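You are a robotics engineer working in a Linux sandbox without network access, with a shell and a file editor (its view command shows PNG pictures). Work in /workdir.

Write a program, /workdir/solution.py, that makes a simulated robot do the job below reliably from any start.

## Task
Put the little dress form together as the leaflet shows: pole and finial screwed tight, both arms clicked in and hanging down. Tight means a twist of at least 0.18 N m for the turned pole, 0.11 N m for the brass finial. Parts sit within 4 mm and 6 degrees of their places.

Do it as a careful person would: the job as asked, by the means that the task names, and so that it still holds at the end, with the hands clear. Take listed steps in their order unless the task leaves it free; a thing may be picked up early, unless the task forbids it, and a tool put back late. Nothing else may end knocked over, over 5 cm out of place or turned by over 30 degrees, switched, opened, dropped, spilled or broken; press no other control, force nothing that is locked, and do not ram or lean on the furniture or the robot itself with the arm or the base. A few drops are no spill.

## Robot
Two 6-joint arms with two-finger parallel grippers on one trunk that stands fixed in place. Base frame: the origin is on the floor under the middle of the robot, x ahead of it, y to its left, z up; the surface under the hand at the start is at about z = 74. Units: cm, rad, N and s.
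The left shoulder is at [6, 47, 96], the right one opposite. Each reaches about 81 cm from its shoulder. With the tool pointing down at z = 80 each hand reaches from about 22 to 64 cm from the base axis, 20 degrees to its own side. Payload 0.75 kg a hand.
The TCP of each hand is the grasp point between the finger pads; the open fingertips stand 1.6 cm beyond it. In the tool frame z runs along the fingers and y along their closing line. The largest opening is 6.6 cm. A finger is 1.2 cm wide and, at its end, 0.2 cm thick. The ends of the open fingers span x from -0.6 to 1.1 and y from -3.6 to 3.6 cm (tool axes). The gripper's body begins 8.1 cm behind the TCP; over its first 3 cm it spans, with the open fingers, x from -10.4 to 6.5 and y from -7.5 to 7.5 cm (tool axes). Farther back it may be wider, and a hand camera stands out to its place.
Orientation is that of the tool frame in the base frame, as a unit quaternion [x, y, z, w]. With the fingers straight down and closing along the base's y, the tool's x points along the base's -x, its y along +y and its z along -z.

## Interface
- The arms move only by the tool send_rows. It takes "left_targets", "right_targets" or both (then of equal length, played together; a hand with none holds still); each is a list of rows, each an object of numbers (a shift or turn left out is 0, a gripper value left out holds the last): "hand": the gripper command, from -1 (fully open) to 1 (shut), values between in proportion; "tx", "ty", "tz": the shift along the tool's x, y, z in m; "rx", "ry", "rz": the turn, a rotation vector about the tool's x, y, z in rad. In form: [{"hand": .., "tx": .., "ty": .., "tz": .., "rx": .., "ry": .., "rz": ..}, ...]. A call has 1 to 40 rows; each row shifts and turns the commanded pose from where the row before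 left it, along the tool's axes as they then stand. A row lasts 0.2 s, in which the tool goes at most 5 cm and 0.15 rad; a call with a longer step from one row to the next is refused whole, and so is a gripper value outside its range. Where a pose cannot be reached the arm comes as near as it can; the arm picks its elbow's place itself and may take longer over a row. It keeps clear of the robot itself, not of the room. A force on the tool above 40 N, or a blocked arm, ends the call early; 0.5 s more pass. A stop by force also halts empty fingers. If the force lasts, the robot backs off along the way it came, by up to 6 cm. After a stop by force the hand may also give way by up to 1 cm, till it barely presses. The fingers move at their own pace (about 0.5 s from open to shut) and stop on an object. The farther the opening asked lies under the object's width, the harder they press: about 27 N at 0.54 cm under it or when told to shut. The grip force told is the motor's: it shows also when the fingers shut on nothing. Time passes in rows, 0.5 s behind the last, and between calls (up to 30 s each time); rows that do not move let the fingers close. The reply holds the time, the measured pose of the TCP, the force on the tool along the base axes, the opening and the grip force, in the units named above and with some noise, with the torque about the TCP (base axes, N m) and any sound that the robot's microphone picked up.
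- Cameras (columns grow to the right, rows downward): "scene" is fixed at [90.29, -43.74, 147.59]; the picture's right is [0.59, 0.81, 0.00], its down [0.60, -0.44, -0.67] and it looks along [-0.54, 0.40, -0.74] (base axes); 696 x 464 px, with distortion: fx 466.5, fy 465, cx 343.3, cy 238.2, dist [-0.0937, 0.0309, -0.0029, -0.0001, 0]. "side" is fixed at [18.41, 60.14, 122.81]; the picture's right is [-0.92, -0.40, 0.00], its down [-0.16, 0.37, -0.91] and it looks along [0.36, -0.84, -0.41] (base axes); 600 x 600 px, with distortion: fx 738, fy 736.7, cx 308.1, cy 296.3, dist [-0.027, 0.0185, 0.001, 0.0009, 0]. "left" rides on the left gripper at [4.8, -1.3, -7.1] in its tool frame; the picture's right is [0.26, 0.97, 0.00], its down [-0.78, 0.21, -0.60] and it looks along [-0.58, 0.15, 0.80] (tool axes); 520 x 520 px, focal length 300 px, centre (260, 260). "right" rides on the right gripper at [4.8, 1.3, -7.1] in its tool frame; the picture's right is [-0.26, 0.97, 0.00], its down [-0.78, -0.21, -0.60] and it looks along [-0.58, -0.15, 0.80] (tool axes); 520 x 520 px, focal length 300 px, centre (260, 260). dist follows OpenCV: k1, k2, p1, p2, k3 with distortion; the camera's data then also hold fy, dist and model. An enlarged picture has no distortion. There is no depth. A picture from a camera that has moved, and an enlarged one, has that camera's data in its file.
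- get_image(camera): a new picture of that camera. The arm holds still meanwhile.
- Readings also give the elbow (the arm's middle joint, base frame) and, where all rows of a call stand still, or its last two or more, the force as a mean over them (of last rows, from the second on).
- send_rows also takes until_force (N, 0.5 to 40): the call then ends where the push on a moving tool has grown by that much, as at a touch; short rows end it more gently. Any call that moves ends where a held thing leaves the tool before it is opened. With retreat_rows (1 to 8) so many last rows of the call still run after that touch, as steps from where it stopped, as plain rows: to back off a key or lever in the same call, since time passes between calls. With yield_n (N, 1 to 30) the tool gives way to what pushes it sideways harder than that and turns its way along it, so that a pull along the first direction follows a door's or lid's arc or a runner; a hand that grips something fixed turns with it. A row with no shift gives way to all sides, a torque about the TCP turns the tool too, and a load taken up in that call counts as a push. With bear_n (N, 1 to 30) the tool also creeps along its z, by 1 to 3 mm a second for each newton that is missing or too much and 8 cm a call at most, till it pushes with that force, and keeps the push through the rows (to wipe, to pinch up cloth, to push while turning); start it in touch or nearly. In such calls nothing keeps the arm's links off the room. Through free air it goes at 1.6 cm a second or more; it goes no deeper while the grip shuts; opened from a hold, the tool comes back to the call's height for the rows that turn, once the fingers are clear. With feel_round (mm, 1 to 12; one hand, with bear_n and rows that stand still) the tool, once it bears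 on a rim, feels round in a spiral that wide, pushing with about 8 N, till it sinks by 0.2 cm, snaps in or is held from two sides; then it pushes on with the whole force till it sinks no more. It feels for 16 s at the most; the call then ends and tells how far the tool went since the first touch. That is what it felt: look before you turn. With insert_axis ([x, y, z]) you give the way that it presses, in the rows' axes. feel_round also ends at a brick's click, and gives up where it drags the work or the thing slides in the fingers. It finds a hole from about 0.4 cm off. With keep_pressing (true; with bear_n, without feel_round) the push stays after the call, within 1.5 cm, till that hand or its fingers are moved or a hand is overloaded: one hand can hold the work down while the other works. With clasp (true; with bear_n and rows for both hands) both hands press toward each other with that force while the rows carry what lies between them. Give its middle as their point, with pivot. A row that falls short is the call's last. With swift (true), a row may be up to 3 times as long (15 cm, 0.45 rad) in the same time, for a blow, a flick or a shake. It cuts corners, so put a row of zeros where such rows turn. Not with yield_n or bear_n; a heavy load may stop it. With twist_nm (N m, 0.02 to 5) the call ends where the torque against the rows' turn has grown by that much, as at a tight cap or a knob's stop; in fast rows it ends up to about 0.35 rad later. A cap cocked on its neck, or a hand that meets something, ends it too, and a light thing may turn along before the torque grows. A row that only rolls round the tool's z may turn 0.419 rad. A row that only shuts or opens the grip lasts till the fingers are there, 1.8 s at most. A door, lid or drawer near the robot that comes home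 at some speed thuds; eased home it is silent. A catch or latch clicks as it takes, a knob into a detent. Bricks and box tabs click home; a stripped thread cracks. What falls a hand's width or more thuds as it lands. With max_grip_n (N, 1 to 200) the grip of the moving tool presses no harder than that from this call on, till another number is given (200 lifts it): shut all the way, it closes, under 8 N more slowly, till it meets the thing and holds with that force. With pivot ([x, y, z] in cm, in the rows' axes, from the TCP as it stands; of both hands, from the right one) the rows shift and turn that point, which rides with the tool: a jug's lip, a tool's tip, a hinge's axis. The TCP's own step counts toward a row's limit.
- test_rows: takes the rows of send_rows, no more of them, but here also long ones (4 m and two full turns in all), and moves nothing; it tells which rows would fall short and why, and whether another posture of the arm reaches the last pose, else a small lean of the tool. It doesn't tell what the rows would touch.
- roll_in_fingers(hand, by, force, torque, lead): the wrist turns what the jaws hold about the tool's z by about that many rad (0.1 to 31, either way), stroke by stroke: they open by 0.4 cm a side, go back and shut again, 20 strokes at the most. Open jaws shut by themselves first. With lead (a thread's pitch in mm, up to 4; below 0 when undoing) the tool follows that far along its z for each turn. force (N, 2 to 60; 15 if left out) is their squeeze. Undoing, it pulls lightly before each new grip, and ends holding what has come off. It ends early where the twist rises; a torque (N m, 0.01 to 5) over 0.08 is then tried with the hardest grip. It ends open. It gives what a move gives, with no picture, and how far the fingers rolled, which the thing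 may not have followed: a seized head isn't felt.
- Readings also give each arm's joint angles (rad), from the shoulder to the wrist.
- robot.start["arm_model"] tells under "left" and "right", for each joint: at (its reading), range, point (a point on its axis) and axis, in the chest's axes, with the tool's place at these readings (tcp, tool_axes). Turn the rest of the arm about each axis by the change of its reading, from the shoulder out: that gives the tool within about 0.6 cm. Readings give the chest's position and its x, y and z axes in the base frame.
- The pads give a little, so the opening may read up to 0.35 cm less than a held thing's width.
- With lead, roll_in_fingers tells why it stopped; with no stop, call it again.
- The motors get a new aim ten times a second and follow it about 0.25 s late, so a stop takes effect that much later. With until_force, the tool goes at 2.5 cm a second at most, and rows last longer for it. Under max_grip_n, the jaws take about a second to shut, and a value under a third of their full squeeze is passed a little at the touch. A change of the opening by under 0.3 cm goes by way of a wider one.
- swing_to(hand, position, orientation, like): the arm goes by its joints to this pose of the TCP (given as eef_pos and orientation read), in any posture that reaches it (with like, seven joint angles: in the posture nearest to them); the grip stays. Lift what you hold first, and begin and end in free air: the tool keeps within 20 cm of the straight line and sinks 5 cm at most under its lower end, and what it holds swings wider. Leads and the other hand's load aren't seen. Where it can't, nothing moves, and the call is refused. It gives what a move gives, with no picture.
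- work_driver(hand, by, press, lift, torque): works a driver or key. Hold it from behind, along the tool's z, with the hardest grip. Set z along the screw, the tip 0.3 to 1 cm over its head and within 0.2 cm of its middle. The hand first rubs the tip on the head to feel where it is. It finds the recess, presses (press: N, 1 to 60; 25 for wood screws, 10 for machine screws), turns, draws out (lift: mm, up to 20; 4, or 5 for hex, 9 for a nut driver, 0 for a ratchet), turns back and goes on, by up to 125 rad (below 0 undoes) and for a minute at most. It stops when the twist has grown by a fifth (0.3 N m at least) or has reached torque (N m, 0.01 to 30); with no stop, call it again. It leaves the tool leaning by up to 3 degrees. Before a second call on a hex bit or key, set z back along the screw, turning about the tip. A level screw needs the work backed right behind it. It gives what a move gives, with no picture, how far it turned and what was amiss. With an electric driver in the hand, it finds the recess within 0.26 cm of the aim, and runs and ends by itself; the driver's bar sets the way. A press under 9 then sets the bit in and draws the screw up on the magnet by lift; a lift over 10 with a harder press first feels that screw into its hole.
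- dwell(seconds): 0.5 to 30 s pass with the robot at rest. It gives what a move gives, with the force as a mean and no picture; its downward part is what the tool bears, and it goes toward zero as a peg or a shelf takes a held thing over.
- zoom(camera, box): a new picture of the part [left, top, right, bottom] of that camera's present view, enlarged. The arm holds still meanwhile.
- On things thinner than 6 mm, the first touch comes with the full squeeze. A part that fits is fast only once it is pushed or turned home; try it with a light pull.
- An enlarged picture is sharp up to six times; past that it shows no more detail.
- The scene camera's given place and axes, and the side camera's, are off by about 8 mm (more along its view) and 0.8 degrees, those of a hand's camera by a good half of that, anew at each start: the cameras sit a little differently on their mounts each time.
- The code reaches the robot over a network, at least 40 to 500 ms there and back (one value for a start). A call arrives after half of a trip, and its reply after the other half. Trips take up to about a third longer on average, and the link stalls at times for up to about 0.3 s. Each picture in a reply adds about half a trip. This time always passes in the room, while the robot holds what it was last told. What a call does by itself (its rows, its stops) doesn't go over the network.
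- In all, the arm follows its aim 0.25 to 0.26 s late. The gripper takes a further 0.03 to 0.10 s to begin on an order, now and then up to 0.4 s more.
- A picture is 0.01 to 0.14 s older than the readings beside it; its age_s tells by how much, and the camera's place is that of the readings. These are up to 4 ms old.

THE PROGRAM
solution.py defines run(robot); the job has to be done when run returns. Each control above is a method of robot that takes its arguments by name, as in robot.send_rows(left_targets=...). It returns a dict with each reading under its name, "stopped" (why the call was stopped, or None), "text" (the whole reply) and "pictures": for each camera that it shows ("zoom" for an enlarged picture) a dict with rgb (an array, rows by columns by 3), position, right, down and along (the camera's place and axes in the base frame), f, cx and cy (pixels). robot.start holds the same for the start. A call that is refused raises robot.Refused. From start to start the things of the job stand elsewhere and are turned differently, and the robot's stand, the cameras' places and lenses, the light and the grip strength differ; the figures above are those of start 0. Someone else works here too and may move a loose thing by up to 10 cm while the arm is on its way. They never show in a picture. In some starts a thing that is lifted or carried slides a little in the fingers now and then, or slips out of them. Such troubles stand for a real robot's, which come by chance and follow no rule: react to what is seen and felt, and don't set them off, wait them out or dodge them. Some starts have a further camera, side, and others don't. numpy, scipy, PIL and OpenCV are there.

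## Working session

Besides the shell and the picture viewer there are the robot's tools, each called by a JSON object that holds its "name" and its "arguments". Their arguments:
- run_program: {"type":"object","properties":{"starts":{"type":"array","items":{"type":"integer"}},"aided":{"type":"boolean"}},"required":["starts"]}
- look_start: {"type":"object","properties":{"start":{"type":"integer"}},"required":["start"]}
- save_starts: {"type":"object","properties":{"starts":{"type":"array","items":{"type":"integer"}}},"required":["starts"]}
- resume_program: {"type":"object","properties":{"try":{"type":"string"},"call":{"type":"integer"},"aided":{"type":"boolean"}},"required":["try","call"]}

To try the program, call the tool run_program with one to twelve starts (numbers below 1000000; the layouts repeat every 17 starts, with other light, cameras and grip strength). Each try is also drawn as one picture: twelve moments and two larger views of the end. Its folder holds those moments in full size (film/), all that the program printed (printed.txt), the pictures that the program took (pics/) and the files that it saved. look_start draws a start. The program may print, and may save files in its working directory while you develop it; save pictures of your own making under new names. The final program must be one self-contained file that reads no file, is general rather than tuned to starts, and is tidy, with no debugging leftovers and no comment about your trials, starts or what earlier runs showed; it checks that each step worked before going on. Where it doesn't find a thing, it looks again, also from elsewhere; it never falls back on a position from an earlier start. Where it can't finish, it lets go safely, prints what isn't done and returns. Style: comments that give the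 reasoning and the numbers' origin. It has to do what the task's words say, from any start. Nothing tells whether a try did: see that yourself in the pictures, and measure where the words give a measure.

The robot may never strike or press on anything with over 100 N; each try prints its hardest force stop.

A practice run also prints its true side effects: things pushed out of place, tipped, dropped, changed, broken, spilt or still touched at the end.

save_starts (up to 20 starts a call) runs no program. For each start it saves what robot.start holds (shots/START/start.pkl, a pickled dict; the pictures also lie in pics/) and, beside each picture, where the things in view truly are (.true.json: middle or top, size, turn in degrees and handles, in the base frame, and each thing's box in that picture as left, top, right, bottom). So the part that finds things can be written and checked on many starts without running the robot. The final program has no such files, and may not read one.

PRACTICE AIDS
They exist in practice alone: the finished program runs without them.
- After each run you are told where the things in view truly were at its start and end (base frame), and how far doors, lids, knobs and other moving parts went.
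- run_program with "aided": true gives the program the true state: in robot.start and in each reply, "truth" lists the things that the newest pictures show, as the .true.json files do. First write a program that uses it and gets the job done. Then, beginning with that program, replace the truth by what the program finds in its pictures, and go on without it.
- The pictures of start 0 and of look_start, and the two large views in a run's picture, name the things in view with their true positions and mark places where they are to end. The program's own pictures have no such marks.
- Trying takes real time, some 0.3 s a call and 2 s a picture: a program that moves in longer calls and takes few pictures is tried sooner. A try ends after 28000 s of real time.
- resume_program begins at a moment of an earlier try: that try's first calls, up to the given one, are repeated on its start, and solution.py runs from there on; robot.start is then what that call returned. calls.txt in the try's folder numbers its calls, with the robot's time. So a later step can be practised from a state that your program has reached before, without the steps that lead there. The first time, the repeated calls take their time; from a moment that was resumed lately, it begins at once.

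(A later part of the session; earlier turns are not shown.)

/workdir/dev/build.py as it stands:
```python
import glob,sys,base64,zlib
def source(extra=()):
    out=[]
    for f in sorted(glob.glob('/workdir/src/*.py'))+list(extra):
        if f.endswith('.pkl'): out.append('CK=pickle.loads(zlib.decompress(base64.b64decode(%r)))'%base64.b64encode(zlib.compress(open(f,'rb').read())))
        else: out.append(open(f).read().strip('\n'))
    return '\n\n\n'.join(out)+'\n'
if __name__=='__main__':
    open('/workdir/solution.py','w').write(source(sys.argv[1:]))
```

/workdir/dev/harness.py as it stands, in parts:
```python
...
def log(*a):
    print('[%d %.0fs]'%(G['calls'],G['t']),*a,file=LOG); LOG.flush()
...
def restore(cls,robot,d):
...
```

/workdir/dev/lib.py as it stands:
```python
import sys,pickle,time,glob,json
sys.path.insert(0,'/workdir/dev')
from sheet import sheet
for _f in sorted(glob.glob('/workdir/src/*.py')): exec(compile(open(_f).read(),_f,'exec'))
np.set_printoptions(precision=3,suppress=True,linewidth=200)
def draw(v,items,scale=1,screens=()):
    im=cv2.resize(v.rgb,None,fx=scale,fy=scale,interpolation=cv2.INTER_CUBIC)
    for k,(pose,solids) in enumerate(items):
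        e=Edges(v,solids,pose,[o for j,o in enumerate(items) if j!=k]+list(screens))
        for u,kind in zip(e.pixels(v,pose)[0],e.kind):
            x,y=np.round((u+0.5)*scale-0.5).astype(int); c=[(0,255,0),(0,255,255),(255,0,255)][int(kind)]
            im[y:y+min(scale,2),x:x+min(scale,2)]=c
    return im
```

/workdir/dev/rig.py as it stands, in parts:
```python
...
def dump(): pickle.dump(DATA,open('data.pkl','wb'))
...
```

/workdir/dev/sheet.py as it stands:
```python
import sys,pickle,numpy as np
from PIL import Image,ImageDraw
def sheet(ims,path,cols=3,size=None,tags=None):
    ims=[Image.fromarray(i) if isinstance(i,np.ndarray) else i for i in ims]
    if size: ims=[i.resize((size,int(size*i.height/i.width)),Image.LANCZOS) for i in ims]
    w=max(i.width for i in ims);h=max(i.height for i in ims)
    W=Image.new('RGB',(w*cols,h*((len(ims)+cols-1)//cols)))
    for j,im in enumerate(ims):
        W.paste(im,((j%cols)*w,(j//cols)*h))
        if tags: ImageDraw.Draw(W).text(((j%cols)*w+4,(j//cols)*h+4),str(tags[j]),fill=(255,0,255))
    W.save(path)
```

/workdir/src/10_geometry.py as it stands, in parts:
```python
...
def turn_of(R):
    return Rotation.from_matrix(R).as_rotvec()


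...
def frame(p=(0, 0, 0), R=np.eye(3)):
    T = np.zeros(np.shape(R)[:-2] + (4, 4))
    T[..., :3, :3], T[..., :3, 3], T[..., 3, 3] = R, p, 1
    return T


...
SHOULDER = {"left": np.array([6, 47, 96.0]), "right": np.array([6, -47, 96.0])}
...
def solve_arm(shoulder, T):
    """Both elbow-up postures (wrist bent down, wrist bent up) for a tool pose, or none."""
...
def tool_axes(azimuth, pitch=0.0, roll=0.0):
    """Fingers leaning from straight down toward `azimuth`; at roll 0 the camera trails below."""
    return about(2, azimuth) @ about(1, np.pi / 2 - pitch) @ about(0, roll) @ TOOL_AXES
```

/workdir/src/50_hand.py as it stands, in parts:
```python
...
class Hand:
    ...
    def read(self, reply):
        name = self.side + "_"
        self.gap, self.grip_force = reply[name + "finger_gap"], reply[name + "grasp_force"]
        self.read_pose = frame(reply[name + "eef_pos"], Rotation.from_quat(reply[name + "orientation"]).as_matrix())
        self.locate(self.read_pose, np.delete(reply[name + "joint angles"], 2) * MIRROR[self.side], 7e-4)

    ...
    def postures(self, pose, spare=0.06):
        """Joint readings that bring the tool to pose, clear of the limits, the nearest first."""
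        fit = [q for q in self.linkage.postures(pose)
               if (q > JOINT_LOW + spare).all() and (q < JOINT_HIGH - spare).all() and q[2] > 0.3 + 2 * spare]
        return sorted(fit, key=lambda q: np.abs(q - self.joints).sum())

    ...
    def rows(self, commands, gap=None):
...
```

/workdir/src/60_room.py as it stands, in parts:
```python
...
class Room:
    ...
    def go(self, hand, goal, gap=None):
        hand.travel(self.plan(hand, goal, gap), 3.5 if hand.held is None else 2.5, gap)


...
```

```bash
cd /workdir && cat runs/007_start0/calls.txt | head -5; cat > dev/e2.py <<'E'
def main(robot):
    job=restore(Handler,robot,CK);h=job.right
    T=frame([40,-5,92],tool_axes(.8,0));job.room.go(h,h.postures(T)[0])
    R=[]
    def rec(r,c,tag): R.append((tag,c.copy(),np.delete(r['right_joint angles'],2),np.array(r['right_eef_pos']),np.array(r['right_orientation']),np.array(r['right_wrist_force']),r['t']))
    for i in range(8):
        r=robot.dwell(seconds=.5);rec(r,h.command,'dwell')
    log(r['text'])
    for i in range(3):
        r=robot.send_rows(right_targets=[{}]);rec(r,h.command,'zero')
    c=h.command.copy()
    for j,amp in((1,.005),(2,.004),(4,.003)):
        for s in [1]*6+[-1]*9:
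            c=c.copy();c[j]+=s*amp
            r=robot.send_rows(right_targets=h.rows([c,c]));h.command=c;rec(r,c,'j%d'%j)
    pickle.dump(R,open('R.pkl','wb'))
E
python3 dev/build.py dev/harness.py runs/007_start0/ck_cal.pkl dev/e2.py
```

```text
1 2.1 s send_rows
2 4.3 s send_rows
3 4.4 s get_image
4 4.6 s get_image
5 4.8 s zoom
```

{"name": "resume_program", "arguments": {"try": "007_start0", "call": 40, "aided": true}}

```text
start 0: the program ran to its end; ended at 180 s after 58 calls; force stops 0; side effects: none; picture: runs/008_start0/film.png
truly, at the start (base frame, cm): iron foot middle [42.3, -12.1, 76.0], turned -92.0 degrees; pin dish middle [54.9, 4.4, 74.7], turned 68.0 degrees; brass collar middle [56.3, -4.2, 74.7], turned 36.0 degrees; linen torso middle [33.9, -28.5, 84.9], turned 128.0 degrees; neck cap middle [31.9, -2.2, 74.5], turned -25.0 degrees; padded arm middle [51.2, -27.0, 74.9], turned -5.0 degrees; padded arm middle [49.1, -21.1, 74.9], turned -180.0 degrees; turned pole middle [47.8, -0.9, 80.3], turned -90.0 degrees; brass finial middle [30.3, -9.9, 75.8], turned -157.0 degrees; full bobbin middle [50.5, 14.7, 74.6], turned -90.0 degrees; full bobbin middle [50.5, 20.0, 74.6], turned -90.0 degrees; cotton reel middle [56.5, 14.7, 76.2], turned -90.0 degrees; satin ribbon reel middle [52.0, -59.2, 77.1], turned 155.0 degrees; cotton reel middle [56.5, 20.0, 76.2], turned -90.0 degrees; full bobbin middle [50.5, 25.3, 74.6], turned -90.0 degrees
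truly, at the end (base frame, cm): iron foot middle [42.3, -12.1, 76.0], turned -92.0 degrees; pin dish middle [54.9, 4.4, 74.7], turned 68.0 degrees; brass collar middle [56.3, -4.2, 74.7], turned 36.0 degrees; linen torso middle [33.9, -28.5, 84.9], turned 128.0 degrees; neck cap middle [31.9, -2.2, 74.5], turned -25.0 degrees; padded arm middle [51.2, -27.0, 74.9], turned -5.0 degrees; padded arm middle [49.1, -21.1, 74.9], turned -180.0 degrees; turned pole middle [47.8, -0.9, 80.3], turned -90.0 degrees; brass finial middle [30.3, -9.9, 75.8], turned -157.0 degrees; full bobbin middle [50.5, 14.7, 74.6], turned -90.0 degrees; cotton reel middle [56.5, 14.7, 76.2], turned -90.0 degrees; full bobbin middle [50.5, 20.0, 74.6], turned -90.0 degrees; cotton reel middle [56.5, 20.0, 76.2], turned -90.0 degrees; full bobbin middle [50.5, 25.3, 74.6], turned -90.0 degrees; cotton reel middle [56.5, 25.3, 76.2], turned -90.0 degrees; full bobbin middle [50.5, 35.9, 74.6], turned -90.0 degrees
```

```bash
cd /workdir; cat runs/008_start0/log.txt | cut -c1-200 | head -40; cd dev; python3 - <<'E'
from lib import *
R=pickle.load(open('/workdir/runs/008_start0/R.pkl','rb'))
q0=R[0][2];c0=R[0][1]
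for tag,c,q,p,o,f,t in R:
    T=frame(p,Rotation.from_quat(o).as_matrix())
    qi=solve_arm(SHOULDER['right'],T)[0]
    print(tag.ljust(5),'%.1f'%t,((c-c0)*1e3).round(0)[[1,2,4]],((q-q0)*1e3).round(0),((qi-q0)*1e3).round(0),p,o)
E
```

```text
[50 132s] t: 132.2
left_eef_pos: [31.81, 37.18, 110.04]
left_orientation: [0.181, 0.971, -0.036, 0.151]
left_wrist_force: [-0.1, -0.8, -0.6]
left_mean force: [0.04, -0.2, 0.01]
left_moment: [-0.01, 0.02, 0.07]
left_finger_gap: 6.6
left_grasp_force: 0.1
left_joint angles: [0.347, -0.469, 0.0, 1.922, 0.023, 1.381, -0.023]
left_elbow: [-1.81, 49.79, 125.38]
right_eef_pos: [40.13, -5.23, 91.57]
right_orientation: [-0.383, 0.924, 0.0, -0.007]
right_wrist_force: [2.1, 2.2, 0.4]
right_mean force: [1.16, 1.48, 0.21]
right_moment: [-0.02, -0.07, 0.03]
right_finger_gap: 6.6
right_grasp_force: 0.1
right_joint angles: [0.883, 0.723, 0.0, 0.948, 0.007, 1.482, 0.094]
right_elbow: [21.42, -28.18, 114.51]
chest position: [0.01, -0.01, 95.98]
chest axes: [[1.0, 0.0, 0.0], [0.0, 1.0, 0.0], [0.0, 0.0, 1.0]]
dwell 124.5 [0. 0. 0.] [0. 0. 0. 0. 0. 0.] [ 0. -1.  1. -1.  0.  3.] [40.16 -5.22 91.6 ] [-0.383  0.924  0.    -0.006]
dwell 125.7 [0. 0. 0.] [0. 0. 2. 0. 0. 0.] [ 0. -1.  1. -1. -0.  3.] [40.16 -5.22 91.59] [-0.383  0.924  0.    -0.006]
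dwell 126.7 [0. 0. 0.] [0. 0. 2. 0. 0. 0.] [ 0. -1.  1. -1. -0.  3.] [40.15 -5.22 91.59] [-0.383  0.924  0.    -0.006]
dwell 127.9 [0. 0. 0.] [0. 0. 2. 0. 0. 0.] [ 0. -1.  2. -1. -1.  3.] [40.15 -5.22 91.58] [-0.383  0.924  0.    -0.006]
dwell 128.9 [0. 0. 0.] [ 0. -1.  2.  0.  0.  0.] [ 1. -1.  2. -1. -1.  3.] [40.14 -5.22 91.58] [-0.383  0.924  0.    -0.006]
dwell 130.1 [0. 0. 0.] [ 0. -1.  2.  0.  0.  0.] [ 1. -1.  2. -1. -1.  3.] [40.14 -5.22 91.57] [-0.383  0.924  0.    -0.006]
dwell 131.1 [0. 0. 0.] [ 0. -1.  2.  0.  0.  0.] [ 1. -1.  3. -1. -2.  3.] [40.13 -5.22 91.57] [-0.383  0.924  0.    -0.006]
dwell 132.2 [0. 0. 0.] [ 0. -1.  2.  0.  0.  0.] [ 0. -0.  1. -0.  1.  3.] [40.13 -5.23 91.57] [-0.383  0.924  0.    -0.007]
zero  133.1 [0. 0. 0.] [ 0. -1.  2.  0.  0.  0.] [ 0. -0.  1. -0.  1.  3.] [40.12 -5.23 91.57] [-0.383  0.924  0.    -0.007]
zero  133.8 [0. 0. 0.] [ 0. -1.  3.  0.  0.  0.] [ 0. -0.  1. -0.  1.  3.] [40.12 -5.23 91.56] [-0.383  0.924  0.    -0.007]
zero  134.6 [0. 0. 0.] [ 0. -1.  3.  0.  0.  0.] [ 0. -0.  1. -0.  1.  3.] [40.12 -5.23 91.56] [-0.383  0.924  0.    -0.007]
j1    135.6 [5. 0. 0.] [ 0. -1.  2.  0. -2.  0.] [ 1. -1.  3. -1. -2.  3.] [40.13 -5.21 91.56] [-0.383  0.924  0.    -0.006]
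j1    136.6 [10.  0.  0.] [0. 0. 2. 0. 2. 0.] [ 1.  0.  2. -1.  3.  1.] [40.08 -5.26 91.52] [-0.384  0.923 -0.001 -0.008]
j1    137.6 [15.  0.  0.] [ 0.  0.  3.  0. -2.  0.] [ 1.  1.  2. -1. -2.  1.] [40.15 -5.19 91.5 ] [-0.384  0.923  0.    -0.006]
j1    138.6 [20.  0.  0.] [ 0. 13.  2.  0.  5.  0.] [ 1. 10.  5. -2.  2.  1.] [40.01 -5.33 90.92] [-0.384  0.923 -0.004 -0.013]
j1    139.6 [25.  0.  0.] [ 0. 11.  2.  0. -2.  0.] [ 1.  9.  6. -1. -6.  1.] [40.11 -5.24 90.9 ] [-0.384  0.923 -0.002 -0.01 ]
j1    140.6 [30.  0.  0.] [ 0. 23.  0.  0.  7.  0.] [ 1. 25. -4. -1.  8.  1.] [40.01 -5.34 90.33] [-0.384  0.923 -0.007 -0.019]
j1    141.6 [25.  0.  0.] [ 0. 23.  0.  0.  2.  0.] [ 0. 23. -1.  0.  2.  0.] [40.05 -5.3  90.39] [-0.384  0.923 -0.005 -0.017]
j1    142.6 [20.  0.  0.] [ 0. 23. -7.  0. 12.  0.] [ 1. 23. -5. -1. 10.  1.] [40.02 -5.32 90.53] [-0.384  0.923 -0.006 -0.018]
j1    143.6 [15.  0.  0.] [ 0. 23. -7.  0.  3.  0.] [ 1. 21. -2. -1. -1.  1.] [40.11 -5.21 90.52] [-0.384  0.923 -0.004 -0.014]
j1    144.6 [10.  0.  0.] [ 0. 23. -7.  0.  7.  0.] [ 1. 22. -5. -1.  6.  1.] [40.07 -5.25 90.54] [-0.384  0.923 -0.005 -0.016]
j1    145.6 [5. 0. 0.] [ 0. 23. -7.  0. 10.  0.] [ 1. 23. -7.  0.  8.  1.] [40.04 -5.25 90.55] [-0.384  0.923 -0.005 -0.017]
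j1    146.6 [0. 0. 0.] [ 0. 20. -7.  2.  5.  0.] [ 1. 19. -6.  1.  4.  2.] [40.09 -5.19 90.74] [-0.383  0.923 -0.003 -0.014]
j1    147.6 [-5.  0.  0.] [ 0. 11. -4.  2.  0.  0.] [ 1. 10. -2.  2. -3.  3.] [40.13 -5.12 91.11] [-0.383  0.924  0.    -0.009]
j1    148.6 [-10.   0.   0.] [ 0. 11. -5.  2.  7.  0.] [ 0. 11. -5.  3.  6.  2.] [40.08 -5.21 91.16] [-0.383  0.924 -0.001 -0.012]
j1    149.6 [-15.   0.   0.] [ 0.  6. -5.  0.  5.  0.] [ 1.  5. -3. -0.  4.  1.] [40.1  -5.2  91.39] [-0.384  0.923 -0.001 -0.009]
j2    150.6 [-15.   4.   0.] [ 0.  2. -4.  0.  2.  0.] [ 1. -0.  0. -1. -3.  1.] [40.16 -5.14 91.58] [-0.384  0.923  0.001 -0.005]
j2    151.6 [-15.   8.   0.] [0. 0. 0. 0. 2. 0.] [ 1. -1.  2. -0.  1.  1.] [40.08 -5.21 91.58] [-0.384  0.923  0.    -0.007]
j2    152.6 [-15.  12.   0.] [ 0. -1.  9.  0. -4.  0.] [ 1. -1.  9. -1. -4.  1.] [40.04 -5.27 91.35] [-0.384  0.923 -0.001 -0.008]
j2    153.6 [-15.  16.   0.] [ 0. -1. 10.  0. -4.  0.] [ 1. -2. 13. -1. -6.  1.] [40.01 -5.3  91.32] [-0.384  0.923 -0.001 -0.008]
j2    154.7 [-15.  20.   0.] [ 0. -1. 17.  0. -5.  0.] [ 1. -2. 17. -0. -5.  1.] [39.93 -5.4  91.17] [-0.384  0.923 -0.002 -0.011]
j2    155.7 [-15.  24.   0.] [ 0. -3. 24.  0. -5.  0.] [ 1. -3. 25. -0. -7.  1.] [39.85 -5.51 91.01] [-0.384  0.923 -0.003 -0.013]
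j2    156.8 [-15.  20.   0.] [ 0. -3. 23.  0.  3.  0.] [ 1. -3. 24. -1.  1.  1.] [39.76 -5.61 91.03] [-0.384  0.923 -0.005 -0.016]
j2    157.8 [-15.  16.   0.] [ 0. -3. 19.  0.  0.  0.] [ 1. -4. 22. -0. -3.  1.] [39.84 -5.5  91.15] [-0.384  0.923 -0.003 -0.013]
j2    158.8 [-15.  12.   0.] [ 0. -3. 16.  0.  3.  0.] [ 1. -2. 15.  1.  5.  1.] [39.82 -5.47 91.28] [-0.384  0.923 -0.003 -0.014]
j2    159.8 [-15.   8.   0.] [ 0. -3.  9.  2.  3.  0.] [ 1. -5. 12.  2.  0.  3.] [39.94 -5.35 91.49] [-0.383  0.924  0.    -0.01 ]
j2    160.8 [-15.   4.   0.] [ 0. -3.  0.  2.  9.  0.] [ 1. -3.  1.  1.  8.  1.] [40.   -5.28 91.74] [-0.384  0.923  0.    -0.009]
j2    161.8 [-15.   0.   0.] [ 0. -3. -2.  2.  2.  0.] [ 0. -3. -2.  3.  1.  3.] [40.13 -5.12 91.82] [-0.383  0.924  0.003 -0.005]
j2    162.8 [-15.  -4.   0.] [ 0. -3. -2.  2.  2.  0.] [ 0. -3. -3.  3.  1.  2.] [40.14 -5.12 91.83] [-0.383  0.924  0.003 -0.005]
j2    163.8 [-15.  -8.   0.] [ 0. -3. -5. -2.  2.  0.] [ 1. -3. -6. -1.  2.  1.] [40.22 -5.1  91.92] [-0.384  0.923  0.002 -0.003]
j2    164.8 [-15. -12.   0.] [ 0. -3. -5. -2.  2.  0.] [ 1. -3. -6. -2.  1.  1.] [40.23 -5.08 91.95] [-0.384  0.923  0.002 -0.002]
j4    165.8 [-15. -12.   3.] [ 0. -3. -7. -2.  2.  0.] [ 1. -4. -5. -2.  1.  1.] [40.24 -5.11 91.97] [-0.384  0.923  0.002 -0.002]
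j4    166.8 [-15. -12.   6.] [ 0. -5. -7. -2.  3.  0.] [ 0. -4. -7. -1.  4.  0.] [40.22 -5.12 92.  ] [-0.384  0.923  0.002 -0.003]
j4    167.8 [-15. -12.   9.] [ 0. -5. -5. -2.  2.  0.] [ 0. -6. -3. -1. -2.  0.] [40.24 -5.09 92.04] [-0.384  0.923  0.003 -0.001]
j4    168.8 [-15. -12.  12.] [ 0. -5. -7. -2. 10.  0.] [ 0. -7. -4. -1.  8.  0.] [40.13 -5.23 92.06] [-0.384  0.923  0.001 -0.005]
j4    169.8 [-15. -12.  15.] [ 0. -5. -7. -2. 10.  0.] [ 0. -7. -5. -1.  9.  0.] [40.13 -5.23 92.08] [-0.384  0.923  0.001 -0.005]
j4    170.8 [-15. -12.  18.] [ 0. -5. -9. -2. 19.  0.] [  1.  -5. -10.  -1.  19.   1.] [40.06 -5.3  92.14] [-0.384  0.923 -0.001 -0.008]
j4    171.9 [-15. -12.  15.] [ 0. -5. -9. -2. 22.  0.] [  1.  -4. -12.  -2.  24.   1.] [40.04 -5.33 92.17] [-0.384  0.923 -0.002 -0.009]
j4    172.9 [-15. -12.  12.] [ 0. -7. -9.  0. 10.  0.] [ 1. -6. -8.  0.  9.  0.] [40.15 -5.16 92.16] [-0.384  0.923  0.002 -0.004]
j4    173.9 [-15. -12.   9.] [ 0. -7. -9.  0. 10.  0.] [ 1. -6. -9.  0. 10.  0.] [40.16 -5.15 92.18] [-0.384  0.923  0.002 -0.004]
j4    174.9 [-15. -12.   6.] [  0.  -7. -11.   0.  12.   0.] [  0.  -5. -11.   1.  13.   0.] [40.14 -5.17 92.2 ] [-0.384  0.923  0.002 -0.005]
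j4    175.9 [-15. -12.   3.] [  0.  -7. -12.   0.   0.   0.] [  0.  -8. -11.   2.  -1.   0.] [40.31 -4.94 92.33] [-0.384  0.923  0.006  0.002]
j4    177.0 [-15. -12.   0.] [  0.  -7. -12.   0.   0.   0.] [  0.  -8. -11.   2.  -1.   0.] [40.31 -4.94 92.34] [-0.384  0.923  0.006  0.002]
j4    178.0 [-15. -12.  -3.] [  0.  -7. -12.   0.   2.   0.] [  0.  -8. -11.   2.  -0.   0.] [40.31 -4.94 92.35] [-0.384  0.923  0.006  0.002]
j4    179.0 [-15. -12.  -6.] [  0.  -7. -12.   2.  -2.   0.] [  1.  -9. -11.  -0.  -4.   4.] [40.34 -4.89 92.37] [-0.383  0.924  0.006  0.004]
j4    180.0 [-15. -12.  -9.] [  0.  -7. -14.   2.  -2.   0.] [  1.  -7. -13.  -0.  -3.   4.] [40.35 -4.87 92.38] [-0.383  0.924  0.006  0.004]
```

```bash
cd /workdir && cat > dev/e2.py <<'E'
def main(robot):
    job=restore(Handler,robot,CK);h=job.right
    T=frame([40,-5,92],tool_axes(.8,0));job.room.go(h,h.postures(T)[0])
    R=[]
    def rec(r,tag): R.append((tag,np.delete(r['right_joint angles'],2),np.array(r['right_eef_pos']),np.array(r['right_orientation']),np.array(r['right_wrist_force']),r['t']))
    t0=time.time()
    def go(rows,tag): rec(robot.send_rows(right_targets=rows),tag)
    go([{}]*3,'zero')
    for i in range(8): go([{'tz':1e-6}],'tiny')
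    for i in range(16): go([{'tz':.0003}],'z.3')
    for i in range(6): go([{'tz':.0003},{},{},{},{}],'z.3w')
    for i in range(8): go([{'tz':-.01},{'tz':.01},{},{}],'updn')
    for i in range(6): go([{'tz':.0003}]*8+[{}],'slow')
    for i in range(8): go([{'tx':.0005}],'x.5')
    log(time.time()-t0)
    pickle.dump(R,open('R.pkl','wb'))
E
python3 dev/build.py dev/harness.py runs/007_start0/ck_cal.pkl dev/e2.py
```

```text
(no output)
```

{"name": "resume_program", "arguments": {"try": "007_start0", "call": 40}}

```text
start 0: the program ran to its end; ended at 186 s after 55 calls; force stops 0; side effects: none; picture: runs/009_start0/film.png
truly, at the start (base frame, cm): iron foot middle [42.3, -12.1, 76.0], turned -92.0 degrees; pin dish middle [54.9, 4.4, 74.7], turned 68.0 degrees; brass collar middle [56.3, -4.2, 74.7], turned 36.0 degrees; linen torso middle [33.9, -28.5, 84.9], turned 128.0 degrees; neck cap middle [31.9, -2.2, 74.5], turned -25.0 degrees; padded arm middle [51.2, -27.0, 74.9], turned -5.0 degrees; padded arm middle [49.1, -21.1, 74.9], turned -180.0 degrees; turned pole middle [47.8, -0.9, 80.3], turned -90.0 degrees; brass finial middle [30.3, -9.9, 75.8], turned -157.0 degrees; full bobbin middle [50.5, 14.7, 74.6], turned -90.0 degrees; full bobbin middle [50.5, 20.0, 74.6], turned -90.0 degrees; cotton reel middle [56.5, 14.7, 76.2], turned -90.0 degrees; satin ribbon reel middle [52.0, -59.2, 77.1], turned 155.0 degrees; cotton reel middle [56.5, 20.0, 76.2], turned -90.0 degrees; full bobbin middle [50.5, 25.3, 74.6], turned -90.0 degrees
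truly, at the end (base frame, cm): iron foot middle [42.3, -12.1, 76.0], turned -92.0 degrees; pin dish middle [54.9, 4.4, 74.7], turned 68.0 degrees; brass collar middle [56.3, -4.2, 74.7], turned 36.0 degrees; linen torso middle [33.9, -28.5, 84.9], turned 128.0 degrees; neck cap middle [31.9, -2.2, 74.5], turned -25.0 degrees; padded arm middle [51.2, -27.0, 74.9], turned -5.0 degrees; padded arm middle [49.1, -21.1, 74.9], turned -180.0 degrees; turned pole middle [47.8, -0.9, 80.3], turned -90.0 degrees; brass finial middle [30.3, -9.9, 75.8], turned -157.0 degrees; full bobbin middle [50.5, 14.7, 74.6], turned -90.0 degrees; cotton reel middle [56.5, 14.7, 76.2], turned -90.0 degrees; full bobbin middle [50.5, 20.0, 74.6], turned -90.0 degrees; cotton reel middle [56.5, 20.0, 76.2], turned -90.0 degrees; full bobbin middle [50.5, 25.3, 74.6], turned -90.0 degrees; cotton reel middle [56.5, 25.3, 76.2], turned -90.0 degrees; full bobbin middle [50.5, 30.6, 74.6], turned -90.0 degrees
```

```bash
cd /workdir; cat runs/009_start0/log.txt | cut -c1-200 | head -40; cd dev; python3 - <<'E'
from lib import *
R=pickle.load(open('/workdir/runs/009_start0/R.pkl','rb'))
q0=R[0][1];p0=R[0][2]
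for tag,q,p,o,f,t in R:
    print(tag.ljust(5),'%.1f'%t,((q-q0)*1e3).round(0),((p-p0)*10).round(1),o,f)
E
```

```text
[95 186s] 41.6645348072052
zero  124.8 [0. 0. 0. 0. 0. 0.] [0. 0. 0.] [-0.386  0.923  0.    -0.005] [0.9 0.1 0.5]
tiny  125.6 [0. 0. 0. 0. 0. 0.] [0. 0. 0.] [-0.386  0.923  0.    -0.005] [-0.4  0.1 -0.1]
tiny  126.4 [0. 0. 0. 0. 0. 0.] [-0.1  0.   0. ] [-0.386  0.923  0.    -0.005] [0.  0.6 0.2]
tiny  127.2 [0. 0. 0. 0. 0. 0.] [-0.1  0.   0. ] [-0.386  0.923  0.    -0.005] [0.2 1.1 0.5]
tiny  128.0 [0. 0. 0. 0. 0. 0.] [-0.1  0.   0. ] [-0.386  0.923  0.    -0.005] [-0.3 -0.2 -0.9]
tiny  128.8 [0. 0. 0. 0. 0. 0.] [-0.1  0.1  0. ] [-0.386  0.923  0.    -0.005] [ 0.6 -0.1 -0.7]
tiny  129.7 [0. 0. 0. 0. 0. 0.] [-0.1  0.1  0. ] [-0.386  0.923  0.001 -0.005] [ 0.5  0.1 -0.2]
tiny  130.4 [0. 0. 0. 0. 0. 0.] [-0.2  0.1  0. ] [-0.386  0.923  0.001 -0.005] [0.9 0.8 0.1]
tiny  131.2 [0. 0. 0. 0. 0. 0.] [-0.2  0.1  0. ] [-0.386  0.923  0.001 -0.005] [-0.3  1.1  0. ]
z.3   132.0 [0. 0. 0. 0. 0. 0.] [-0.2  0.1  0. ] [-0.386  0.923  0.001 -0.005] [0.5 0.2 0.3]
z.3   132.8 [0. 0. 0. 0. 0. 0.] [-0.2  0.2  0. ] [-0.386  0.923  0.001 -0.005] [-2.4 -3.3 -0.3]
z.3   133.6 [0. 0. 0. 0. 0. 0.] [-0.2  0.2  0.1] [-0.386  0.923  0.001 -0.005] [-1.4 -3.  -0.7]
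z.3   134.4 [0. 0. 0. 0. 0. 0.] [-0.2  0.3  0.1] [-0.386  0.923  0.001 -0.005] [-0.6 -1.9  0.1]
z.3   135.2 [0. 0. 0. 0. 0. 0.] [-0.1  0.3  0.1] [-0.386  0.923  0.001 -0.005] [-1.1 -1.4  0.6]
z.3   136.0 [0. 0. 0. 0. 0. 0.] [-0.1  0.4  0.1] [-0.386  0.923  0.001 -0.004] [-1.2 -1.2  0.5]
z.3   136.8 [ 0.  0.  0.  0. -3.  0.] [ 0.2  0.9 -0.2] [-0.386  0.922  0.002 -0.004] [1.9 2.  0.9]
z.3   137.7 [ 0.  0.  0.  0. -5.  0.] [ 0.3  1.1 -0.2] [-0.386  0.922  0.002 -0.003] [-0.1  0.8  1.3]
z.3   138.5 [ 0.  0.  0.  0. -5.  0.] [ 0.3  1.1 -0.3] [-0.386  0.922  0.002 -0.003] [0.7 1.1 0.2]
z.3   139.3 [ 0.  0.  0.  0. -5.  0.] [ 0.3  1.1 -0.4] [-0.386  0.922  0.002 -0.003] [0.2 1.  0.2]
z.3   140.1 [ 0.  0.  1.  0. -5.  0.] [ 0.3  1.1 -0.5] [-0.386  0.922  0.002 -0.003] [0.3 1.1 0.5]
z.3   140.9 [ 0.  0.  3.  0. -9.  0.] [ 0.6  1.  -1.2] [-0.386  0.922  0.002 -0.003] [3.1 2.4 0.3]
z.3   141.7 [  0.   0.   5.   0. -10.   0.] [ 0.8  1.2 -1.5] [-0.386  0.923  0.002 -0.002] [2.8 3.7 1.8]
z.3   142.5 [  0.   0.   5.   0. -12.   0.] [ 0.7  1.2 -1.7] [-0.386  0.923  0.002 -0.002] [2.3 1.9 1.9]
z.3   143.3 [  0.   0.   5.   0. -12.   0.] [ 0.6  1.2 -1.9] [-0.386  0.923  0.002 -0.002] [2.6 2.5 2.1]
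z.3   144.1 [  0.   0.   7.   0. -12.   0.] [ 0.5  1.2 -2. ] [-0.386  0.923  0.002 -0.002] [1.8 2.4 1.7]
z.3w  145.7 [  0.   0.   7.   0. -12.   0.] [ 0.4  1.1 -2.3] [-0.386  0.923  0.002 -0.002] [1.2 2.1 0.6]
z.3w  147.2 [  0.   0.   7.   0. -12.   0.] [ 0.4  1.1 -2.4] [-0.386  0.923  0.002 -0.003] [ 0.5 -0.9  1.1]
z.3w  148.8 [  0.   0.   7.   0. -12.   0.] [ 0.4  1.2 -2.5] [-0.386  0.923  0.002 -0.003] [-1.3 -1.2  0.4]
z.3w  150.4 [  0.   0.   7.   0. -12.   0.] [ 0.4  1.2 -2.6] [-0.386  0.923  0.002 -0.003] [-1.9 -0.2  0.4]
z.3w  152.0 [  0.   0.   7.   0. -12.   0.] [ 0.4  1.1 -2.7] [-0.386  0.923  0.002 -0.003] [-0.3 -1.   0.8]
z.3w  153.6 [  0.   0.  12.   0. -19.   0.] [ 0.5  1.2 -4.1] [-0.386  0.923  0.002 -0.002] [2.9 3.1 1.7]
updn  155.1 [  0.   0.  12.   0. -21.   0.] [ 0.5  1.2 -4.3] [-0.386  0.923  0.002 -0.002] [2.6 2.6 1.1]
updn  156.5 [  0.   0.  12.   0. -17.   0.] [ 0.3  0.9 -4.2] [-0.386  0.923  0.002 -0.003] [1.5 2.7 1.2]
updn  157.9 [  0.   0.  12.   0. -14.   0.] [-0.1  0.4 -4.3] [-0.386  0.923  0.001 -0.004] [-1.1 -1.3  0.4]
updn  159.3 [  0.   0.  12.   0. -17.   0.] [ 0.4  0.9 -4. ] [-0.386  0.923  0.002 -0.003] [1.8 2.7 2. ]
updn  160.7 [  0.   0.  12.   2. -17.   0.] [ 0.3  0.9 -4.2] [-0.386  0.923  0.002 -0.003] [2.6 3.3 1.1]
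updn  162.1 [  0.   0.  12.   2. -16.   0.] [ 0.   0.5 -4.2] [-0.386  0.923  0.001 -0.004] [0.1 0.  1. ]
updn  163.4 [  0.   0.  10.   2. -16.   0.] [ 0.3  1.1 -3.6] [-0.386  0.923  0.002 -0.003] [1.8 3.7 2.1]
updn  164.8 [  0.   0.  10.   2. -17.   0.] [ 0.5  1.3 -3.7] [-0.386  0.923  0.002 -0.002] [1.9 2.6 1.1]
slow  167.2 [  0.   0.  12.   2. -23.   0.] [ 0.8  1.4 -4.3] [-0.386  0.923  0.003 -0.001] [1.4 2.2 0.7]
slow  169.6 [  0.   0.  21.   2. -31.   0.] [ 0.8  1.2 -7. ] [-0.386  0.923  0.003 -0.001] [2.2 2.9 0.8]
slow  172.0 [  0.   0.  26.   2. -37.   0.] [ 0.8  1.3 -8.3] [-0.386  0.923  0.003  0.   ] [1.7 2.3 2.2]
slow  174.4 [  0.   1.  28.   2. -42.   0.] [ 1.   1.9 -9.5] [-0.386  0.923  0.004  0.001] [-0.6  0.3  0.8]
slow  176.8 [  0.   1.  38.   2. -52.   0.] [  0.7   1.5 -12.8] [-0.386  0.923  0.004  0.   ] [0.7 0.3 1.1]
slow  179.2 [  0.   1.  47.   2. -61.   0.] [  0.4   1.3 -15.6] [-0.386  0.923  0.004  0.   ] [1.7 1.9 2.2]
x.5   180.0 [  0.   1.  47.   2. -61.   0.] [  0.3   1.2 -15.8] [-0.386  0.923  0.004  0.   ] [1.4 1.9 1.6]
x.5   180.8 [  0.   1.  54.   2. -65.   0.] [ -0.2   0.3 -17.8] [-0.386  0.923  0.003 -0.001] [3.5 1.4 1.4]
x.5   181.6 [  0.   1.  54.   2. -65.   0.] [ -0.2   0.2 -17.9] [-0.386  0.923  0.003 -0.001] [0.4 1.8 0.9]
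x.5   182.4 [  0.   1.  56.   2. -65.   0.] [ -0.3   0.1 -18.1] [-0.386  0.923  0.003 -0.002] [2.4 3.1 1.1]
x.5   183.2 [  0.   1.  64.   2. -68.   0.] [ -1.1  -0.9 -20.3] [-0.386  0.923  0.001 -0.004] [2.3 4.6 0.3]
x.5   184.0 [  0.   1.  64.   2. -68.   0.] [ -1.2  -1.  -20.5] [-0.386  0.923  0.001 -0.004] [3.2 4.1 0.6]
x.5   184.8 [  0.   1.  68.   2. -70.   0.] [ -1.8  -1.7 -21.8] [-0.386  0.923  0.001 -0.005] [3.3 3.9 1.2]
x.5   185.6 [  0.   1.  70.   2. -70.   0.] [ -1.9  -1.7 -21.9] [-0.386  0.923  0.001 -0.005] [3.8 3.3 0.6]
```

```bash
cd /workdir && python3 - <<'E'
s=open('dev/e2.py').read()
i=s.index("    for i in range(8): go([{'tz':1e-6}]");j=s.index("    log(time.time()")
s=s[:i]+'''    go([{'rz':.03},{}],'r')
    for i in range(14): go([{'rz':.0015}],'rz1.5')
    go([{'ty':.015},{},{},{},{}],'y')
    for i in range(14): go([{'ty':.0003}],'y.3')
    go([{'tx':-.015},{},{},{},{}],'x')
    for i in range(16): go([{'tx':-.0003}],'x.3')
    for i in range(8): go([{'tx':-.0013}],'x1.3')
    for i in range(8): go([{'tx':-.004}],'x4')
'''+s[j:]
open('dev/e2.py','w').write(s)
E
python3 dev/build.py dev/harness.py runs/007_start0/ck_cal.pkl dev/e2.py
```

```text
(no output)
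```

{"name": "resume_program", "arguments": {"try": "007_start0", "call": 40}}

```text
start 0: the program ran to its end; ended at 177 s after 66 calls; force stops 0; side effects: none; picture: runs/010_start0/film.png
truly, at the start (base frame, cm): iron foot middle [42.3, -12.1, 76.0], turned -92.0 degrees; pin dish middle [54.9, 4.4, 74.7], turned 68.0 degrees; brass collar middle [56.3, -4.2, 74.7], turned 36.0 degrees; linen torso middle [33.9, -28.5, 84.9], turned 128.0 degrees; neck cap middle [31.9, -2.2, 74.5], turned -25.0 degrees; padded arm middle [51.2, -27.0, 74.9], turned -5.0 degrees; padded arm middle [49.1, -21.1, 74.9], turned -180.0 degrees; turned pole middle [47.8, -0.9, 80.3], turned -90.0 degrees; brass finial middle [30.3, -9.9, 75.8], turned -157.0 degrees; full bobbin middle [50.5, 14.7, 74.6], turned -90.0 degrees; full bobbin middle [50.5, 20.0, 74.6], turned -90.0 degrees; cotton reel middle [56.5, 14.7, 76.2], turned -90.0 degrees; satin ribbon reel middle [52.0, -59.2, 77.1], turned 155.0 degrees; cotton reel middle [56.5, 20.0, 76.2], turned -90.0 degrees; full bobbin middle [50.5, 25.3, 74.6], turned -90.0 degrees
truly, at the end (base frame, cm): iron foot middle [42.3, -12.1, 76.0], turned -92.0 degrees; pin dish middle [54.9, 4.4, 74.7], turned 68.0 degrees; brass collar middle [56.3, -4.2, 74.7], turned 36.0 degrees; linen torso middle [33.9, -28.5, 84.9], turned 128.0 degrees; neck cap middle [31.9, -2.2, 74.5], turned -25.0 degrees; padded arm middle [51.2, -27.0, 74.9], turned -5.0 degrees; padded arm middle [49.1, -21.1, 74.9], turned -180.0 degrees; turned pole middle [47.8, -0.9, 80.3], turned -90.0 degrees; brass finial middle [30.3, -9.9, 75.8], turned -157.0 degrees; full bobbin middle [50.5, 14.7, 74.6], turned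 -90.0 degrees; cotton reel middle [56.5, 14.7, 76.2], turned -90.0 degrees; full bobbin middle [50.5, 20.0, 74.6], turned -90.0 degrees; cotton reel middle [56.5, 20.0, 76.2], turned -90.0 degrees; full bobbin middle [50.5, 25.3, 74.6], turned -90.0 degrees; cotton reel middle [56.5, 25.3, 76.2], turned -90.0 degrees; full bobbin middle [50.5, 30.6, 74.6], turned -90.0 degrees
```

```bash
cd /workdir; cat runs/010_start0/log.txt | cut -c1-200 | head -40; cd dev; python3 - <<'E'
from lib import *
R=pickle.load(open('/workdir/runs/010_start0/R.pkl','rb'))
q0=R[0][1];p0=R[0][2];R0=Rotation.from_quat(R[0][3]).as_matrix()
for tag,q,p,o,f,t in R:
    print(tag.ljust(5),'%.1f'%t,((q-q0)*1e3).round(0),((p-p0)@R0*10).round(1),(turn_of(R0.T@Rotation.from_quat(o).as_matrix())*1e3).round(0),(f@R0).round(1))
E
```

```text
[102 174s] TEXT send_rows {} t: 173.8 | right hand out of reach, approached as far as the arm can: row 1 (row 1: the arm is stretched; short by 0.6 cm and 0.0 rad) | right joints allow a turn about th
[103 175s] TEXT send_rows {} t: 174.6 | right hand out of reach, approached as far as the arm can: row 1 (row 1: the arm is stretched; short by 0.4 cm and 0.0 rad) | right joints allow a turn about th
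[104 175s] TEXT send_rows {} t: 175.4 | right hand out of reach, approached as far as the arm can: row 1 (row 1: the arm is stretched; short by 0.4 cm and 0.0 rad) | right joints allow a turn about th
[105 176s] TEXT send_rows {} t: 176.2 | right hand out of reach, approached as far as the arm can: row 1 (row 1: the arm is stretched; short by 0.4 cm and 0.0 rad) | right joints allow a turn about th
[106 177s] TEXT send_rows {} t: 177.0 | right hand out of reach, approached as far as the arm can: row 1 (row 1: the arm is stretched; short by 0.4 cm and 0.0 rad) | right joints allow a turn about th
[106 177s] 34.807674407958984
zero  124.7 [0. 0. 0. 0. 0. 0.] [0. 0. 0.] [0. 0. 0.] [-3.7 -0.2 -1.1]
r     125.6 [ 0.  0. -2.  0.  2. 22.] [0.1 0.  0. ] [-1.  2. 22.] [1.3 0.1 0.5]
rz1.5 126.4 [ 0.  0. -2.  0.  2. 22.] [0.1 0.  0. ] [-1.  2. 22.] [ 1.8 -1.   1.1]
rz1.5 127.2 [ 0.  0. -2.  0.  2. 27.] [0.4 0.1 0. ] [ 1.  3. 26.] [ 1.1 -0.6  0.6]
rz1.5 128.0 [ 0.  0. -2.  0.  2. 27.] [0.4 0.1 0. ] [ 1.  3. 26.] [-0.3  0.  -0.8]
rz1.5 129.0 [ 0.  0. -2.  0.  0. 29.] [-0.1  0.1 -0. ] [-0. -0. 30.] [-3.3  1.1 -0.7]
rz1.5 129.8 [ 0.  0. -2.  0. -2. 29.] [-0.3  0.1  0.1] [-2. -1. 30.] [-2.1  0.4  0.8]
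rz1.5 130.6 [ 0.  0. -2.  0.  3. 33.] [0.4 0.1 0. ] [ 1.  3. 32.] [ 2.8 -0.6  1. ]
rz1.5 131.4 [ 0.  0. -2.  0.  3. 33.] [ 0.4  0.1 -0.1] [ 1.  3. 32.] [ 1.8 -0.4  0.2]
rz1.5 132.2 [ 0.  0. -2.  0.  3. 33.] [ 0.4  0.1 -0.1] [ 1.  3. 32.] [ 1.8 -0.8  1.2]
rz1.5 133.0 [ 0.  0. -2.  0.  3. 34.] [ 0.5  0.1 -0.2] [ 1.  3. 34.] [ 3.7 -0.9  1.4]
rz1.5 133.8 [ 0.  0. -2.  0.  0. 36.] [-0.1  0.1 -0.2] [-0. -0. 37.] [-2.8  0.1 -0.8]
rz1.5 134.6 [ 0.  0. -5.  0.  9. 40.] [ 0.8  0.4 -0.6] [-1.  6. 39.] [ 6.8 -1.5  2. ]
rz1.5 135.4 [ 0.  0. -4.  0.  7. 40.] [ 0.6  0.4 -0.6] [ 0.  4. 39.] [ 0.7  0.4 -0.1]
rz1.5 136.2 [ 0.  0. -4.  0.  7. 40.] [ 0.6  0.4 -0.6] [ 0.  4. 39.] [ 0.4 -0.6 -0.2]
rz1.5 136.9 [ 0.  0. -4.  0.  7. 40.] [ 0.6  0.4 -0.6] [ 0.  4. 39.] [ 1.5 -0.2 -1.3]
y     138.5 [24.  0. -7.  0.  7. 71.] [ 1.2 13.9 -1.5] [-0. -0. 45.] [6.8 0.  0.9]
y.3   139.3 [26.  0. -7.  0.  5. 71.] [ 1.1 13.9 -1.6] [-0. -0. 45.] [ 6.2 -0.9 -0. ]
y.3   140.1 [26.  0. -7.  0.  5. 73.] [ 1.  13.9 -1.6] [-0. -0. 48.] [ 5.7 -1.5  1.2]
y.3   140.9 [26.  0. -7.  0.  5. 73.] [ 0.9 14.  -1.7] [-2. -1. 48.] [ 6.2 -1.2  0.7]
y.3   141.7 [26.  0. -9.  0.  5. 73.] [ 0.9 14.1 -1.7] [-2. -1. 48.] [ 6.6 -0.6  1.2]
y.3   142.5 [26.  0. -9.  0.  5. 75.] [ 0.7 14.1 -1.8] [-2. -1. 49.] [ 4.8 -2.1 -0.5]
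y.3   143.3 [26.  0. -9.  0.  5. 75.] [ 0.9 14.2 -1.8] [-2. -1. 49.] [ 5.1 -1.4  0.9]
y.3   144.1 [26.  2. -9.  0.  5. 75.] [ 0.8 14.4 -1.8] [-1. -3. 49.] [ 6.8 -0.7  1. ]
y.3   144.9 [26.  2. -9.  0.  5. 75.] [ 0.7 14.5 -1.9] [-1. -3. 49.] [ 6.  -1.9  0.5]
y.3   145.7 [ 26.   2. -11.   0.   7.  75.] [ 0.7 14.7 -2.1] [-1. -3. 49.] [ 7.8 -1.2  1.1]
y.3   146.5 [ 26.   2. -12.   2.   7.  75.] [ 0.7 15.  -2.2] [-1. -3. 49.] [ 8.2 -1.2  1.4]
y.3   147.4 [ 28.   2. -12.   2.   7.  76.] [ 0.6 15.2 -2.2] [-1. -3. 49.] [ 6.5 -0.5  0.9]
y.3   148.2 [ 30.   2. -14.   2.   9.  78.] [ 0.4 16.6 -2.8] [-1. -3. 49.] [ 9.3 -1.2  0.9]
y.3   149.0 [ 30.   2. -16.   2.   9.  78.] [ 0.3 16.6 -2.8] [-1. -3. 49.] [ 9.  -1.3  1.7]
y.3   149.8 [ 30.   2. -16.   2.   9.  78.] [ 0.2 16.7 -2.8] [-1. -3. 49.] [ 7.6 -1.7  0.5]
x     151.3 [  31.   82. -162.    2.   75.   80.] [-14.7  19.1  -3.2] [-1. -5. 48.] [10.2 -1.4  1.5]
x.3   152.2 [  31.   82. -164.    2.   75.   80.] [-14.8  19.   -3.2] [-1. -5. 48.] [ 8.9 -1.   1.2]
x.3   152.9 [  31.   84. -164.    2.   75.   80.] [-14.9  19.   -3.3] [-2. -5. 49.] [ 8.8 -1.   1.2]
x.3   153.8 [  31.   89. -173.    2.   80.   80.] [-15.7  19.   -3.2] [-2. -5. 49.] [ 9.7 -1.6  2.1]
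x.3   154.6 [  30.   89. -175.    2.   80.   80.] [-15.7  19.   -3.2] [-2. -5. 49.] [ 9.8 -1.4  1.3]
x.3   155.3 [  30.   89. -175.    2.   80.   80.] [-15.8  19.   -3.3] [-2. -5. 49.] [10.  -1.9  1.4]
x.3   156.1 [  30.   95. -183.    2.   85.   80.] [-16.4  19.   -2.7] [-1. -3. 49.] [10.2 -1.7  1.5]
x.3   156.9 [  30.   95. -185.    2.   85.   80.] [-16.5  18.9  -2.8] [-1. -3. 49.] [10.3 -0.9  2.1]
x.3   157.7 [  30.   95. -185.    2.   85.   80.] [-16.7  18.9  -2.8] [-1. -3. 49.] [ 9.1 -1.9  1.7]
x.3   158.5 [  30.  100. -194.    2.   89.   80.] [-17.2  19.2  -2.4] [-1. -3. 49.] [10.  -0.6  1.4]
x.3   159.3 [  30.  100. -194.    2.   89.   80.] [-17.3  19.2  -2.5] [-1. -3. 49.] [10.  -1.3  2.3]
x.3   160.1 [  30.  102. -194.    2.   89.   80.] [-17.4  19.1  -2.5] [-1. -3. 49.] [ 8.5 -0.8  2.4]
x.3   160.9 [  30.  105. -202.    2.   92.   80.] [-18.3  19.1  -1.9] [-1. -3. 49.] [ 9.9 -1.9  1.5]
x.3   161.7 [  30.  110. -213.    2.   99.   80.] [-18.7  19.3  -2.8] [-1. -3. 49.] [10.3 -1.4  2.8]
x.3   162.5 [  30.  110. -213.    2.   99.   80.] [-18.8  19.2  -2.9] [-1. -3. 49.] [ 9.7 -1.2  1.1]
x.3   163.4 [  30.  110. -215.    2.   99.   80.] [-18.9  19.2  -3. ] [-1. -3. 49.] [ 9.7 -2.   1.2]
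x.3   164.2 [  30.  110. -215.    2.   99.   80.] [-18.9  19.2  -3. ] [-1. -3. 49.] [ 9.4 -1.4  1.2]
x1.3  165.0 [  30.  122. -236.    2.  110.   80.] [-21.   19.6  -2.7] [-1. -3. 49.] [10.8 -0.4  1.1]
x1.3  165.8 [  30.  129. -246.    2.  113.   80.] [-21.9  19.7  -2.5] [-1. -3. 49.] [ 9.9 -1.4  1.4]
x1.3  166.6 [  30.  143. -274.    2.  127.   80.] [-23.7  19.7  -2.6] [-1. -3. 49.] [10.5 -0.5  2.7]
x1.3  167.4 [  30.  149. -285.    2.  132.   80.] [-24.6  19.9  -2.4] [-1. -3. 49.] [12.6 -1.8  1.9]
x1.3  168.2 [  30.  156. -300.    2.  141.   80.] [-25.5  19.7  -3. ] [-1. -3. 49.] [11.  -0.9  1.8]
x1.3  168.9 [  30.  171. -326.    2.  152.   80.] [-27.6  20.   -2.4] [-1. -3. 49.] [ 9.6 -1.2  2.2]
x1.3  169.7 [  30.  178. -342.    2.  159.   80.] [-28.4  20.3  -2.8] [-1. -3. 49.] [10.3 -0.9  1.5]
x1.3  170.5 [  30.  189. -363.    2.  171.   80.] [-29.9  20.1  -3.1] [-1. -3. 49.] [11.2 -1.4  2.1]
x4    171.3 [  28.  224. -428.    2.  200.   80.] [-33.3  20.3  -2. ] [-1. -3. 49.] [11.2 -1.6  1.6]
x4    172.2 [  28.  281. -548.    2.  255.   80.] [-39.3  20.7  -5.6] [ -4. -12.  49.] [4.9 0.1 0. ]
x4    173.0 [  26.  335. -653.    2.  307.   80.] [-41.7  20.1  -4.3] [ -3. -10.  49.] [3.5 0.4 0.3]
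x4    173.8 [  26.  335. -663.    2.  307.   80.] [-43.2  20.2  -7.4] [ -5. -19.  49.] [ 0.1  0.9 -1.1]
x4    174.6 [  26.  335. -663.    2.  307.   80.] [-43.1  20.1  -7.1] [ -5. -19.  49.] [-0.1  1.6 -2. ]
x4    175.4 [  26.  342. -663.    2.  310.   78.] [-42.2  19.6  -3.5] [ -3. -10.  49.] [ 2.9 -0.5 -1.3]
x4    176.2 [  26.  342. -663.    2.  310.   78.] [-42.1  19.5  -3.5] [ -3. -10.  49.] [ 2.8 -0.1 -1. ]
x4    177.0 [  24.  358. -677.    2.  321.   78.] [-41.4  18.9   2. ] [-2.  4. 49.] [ 4.1  0.  -0.1]
```

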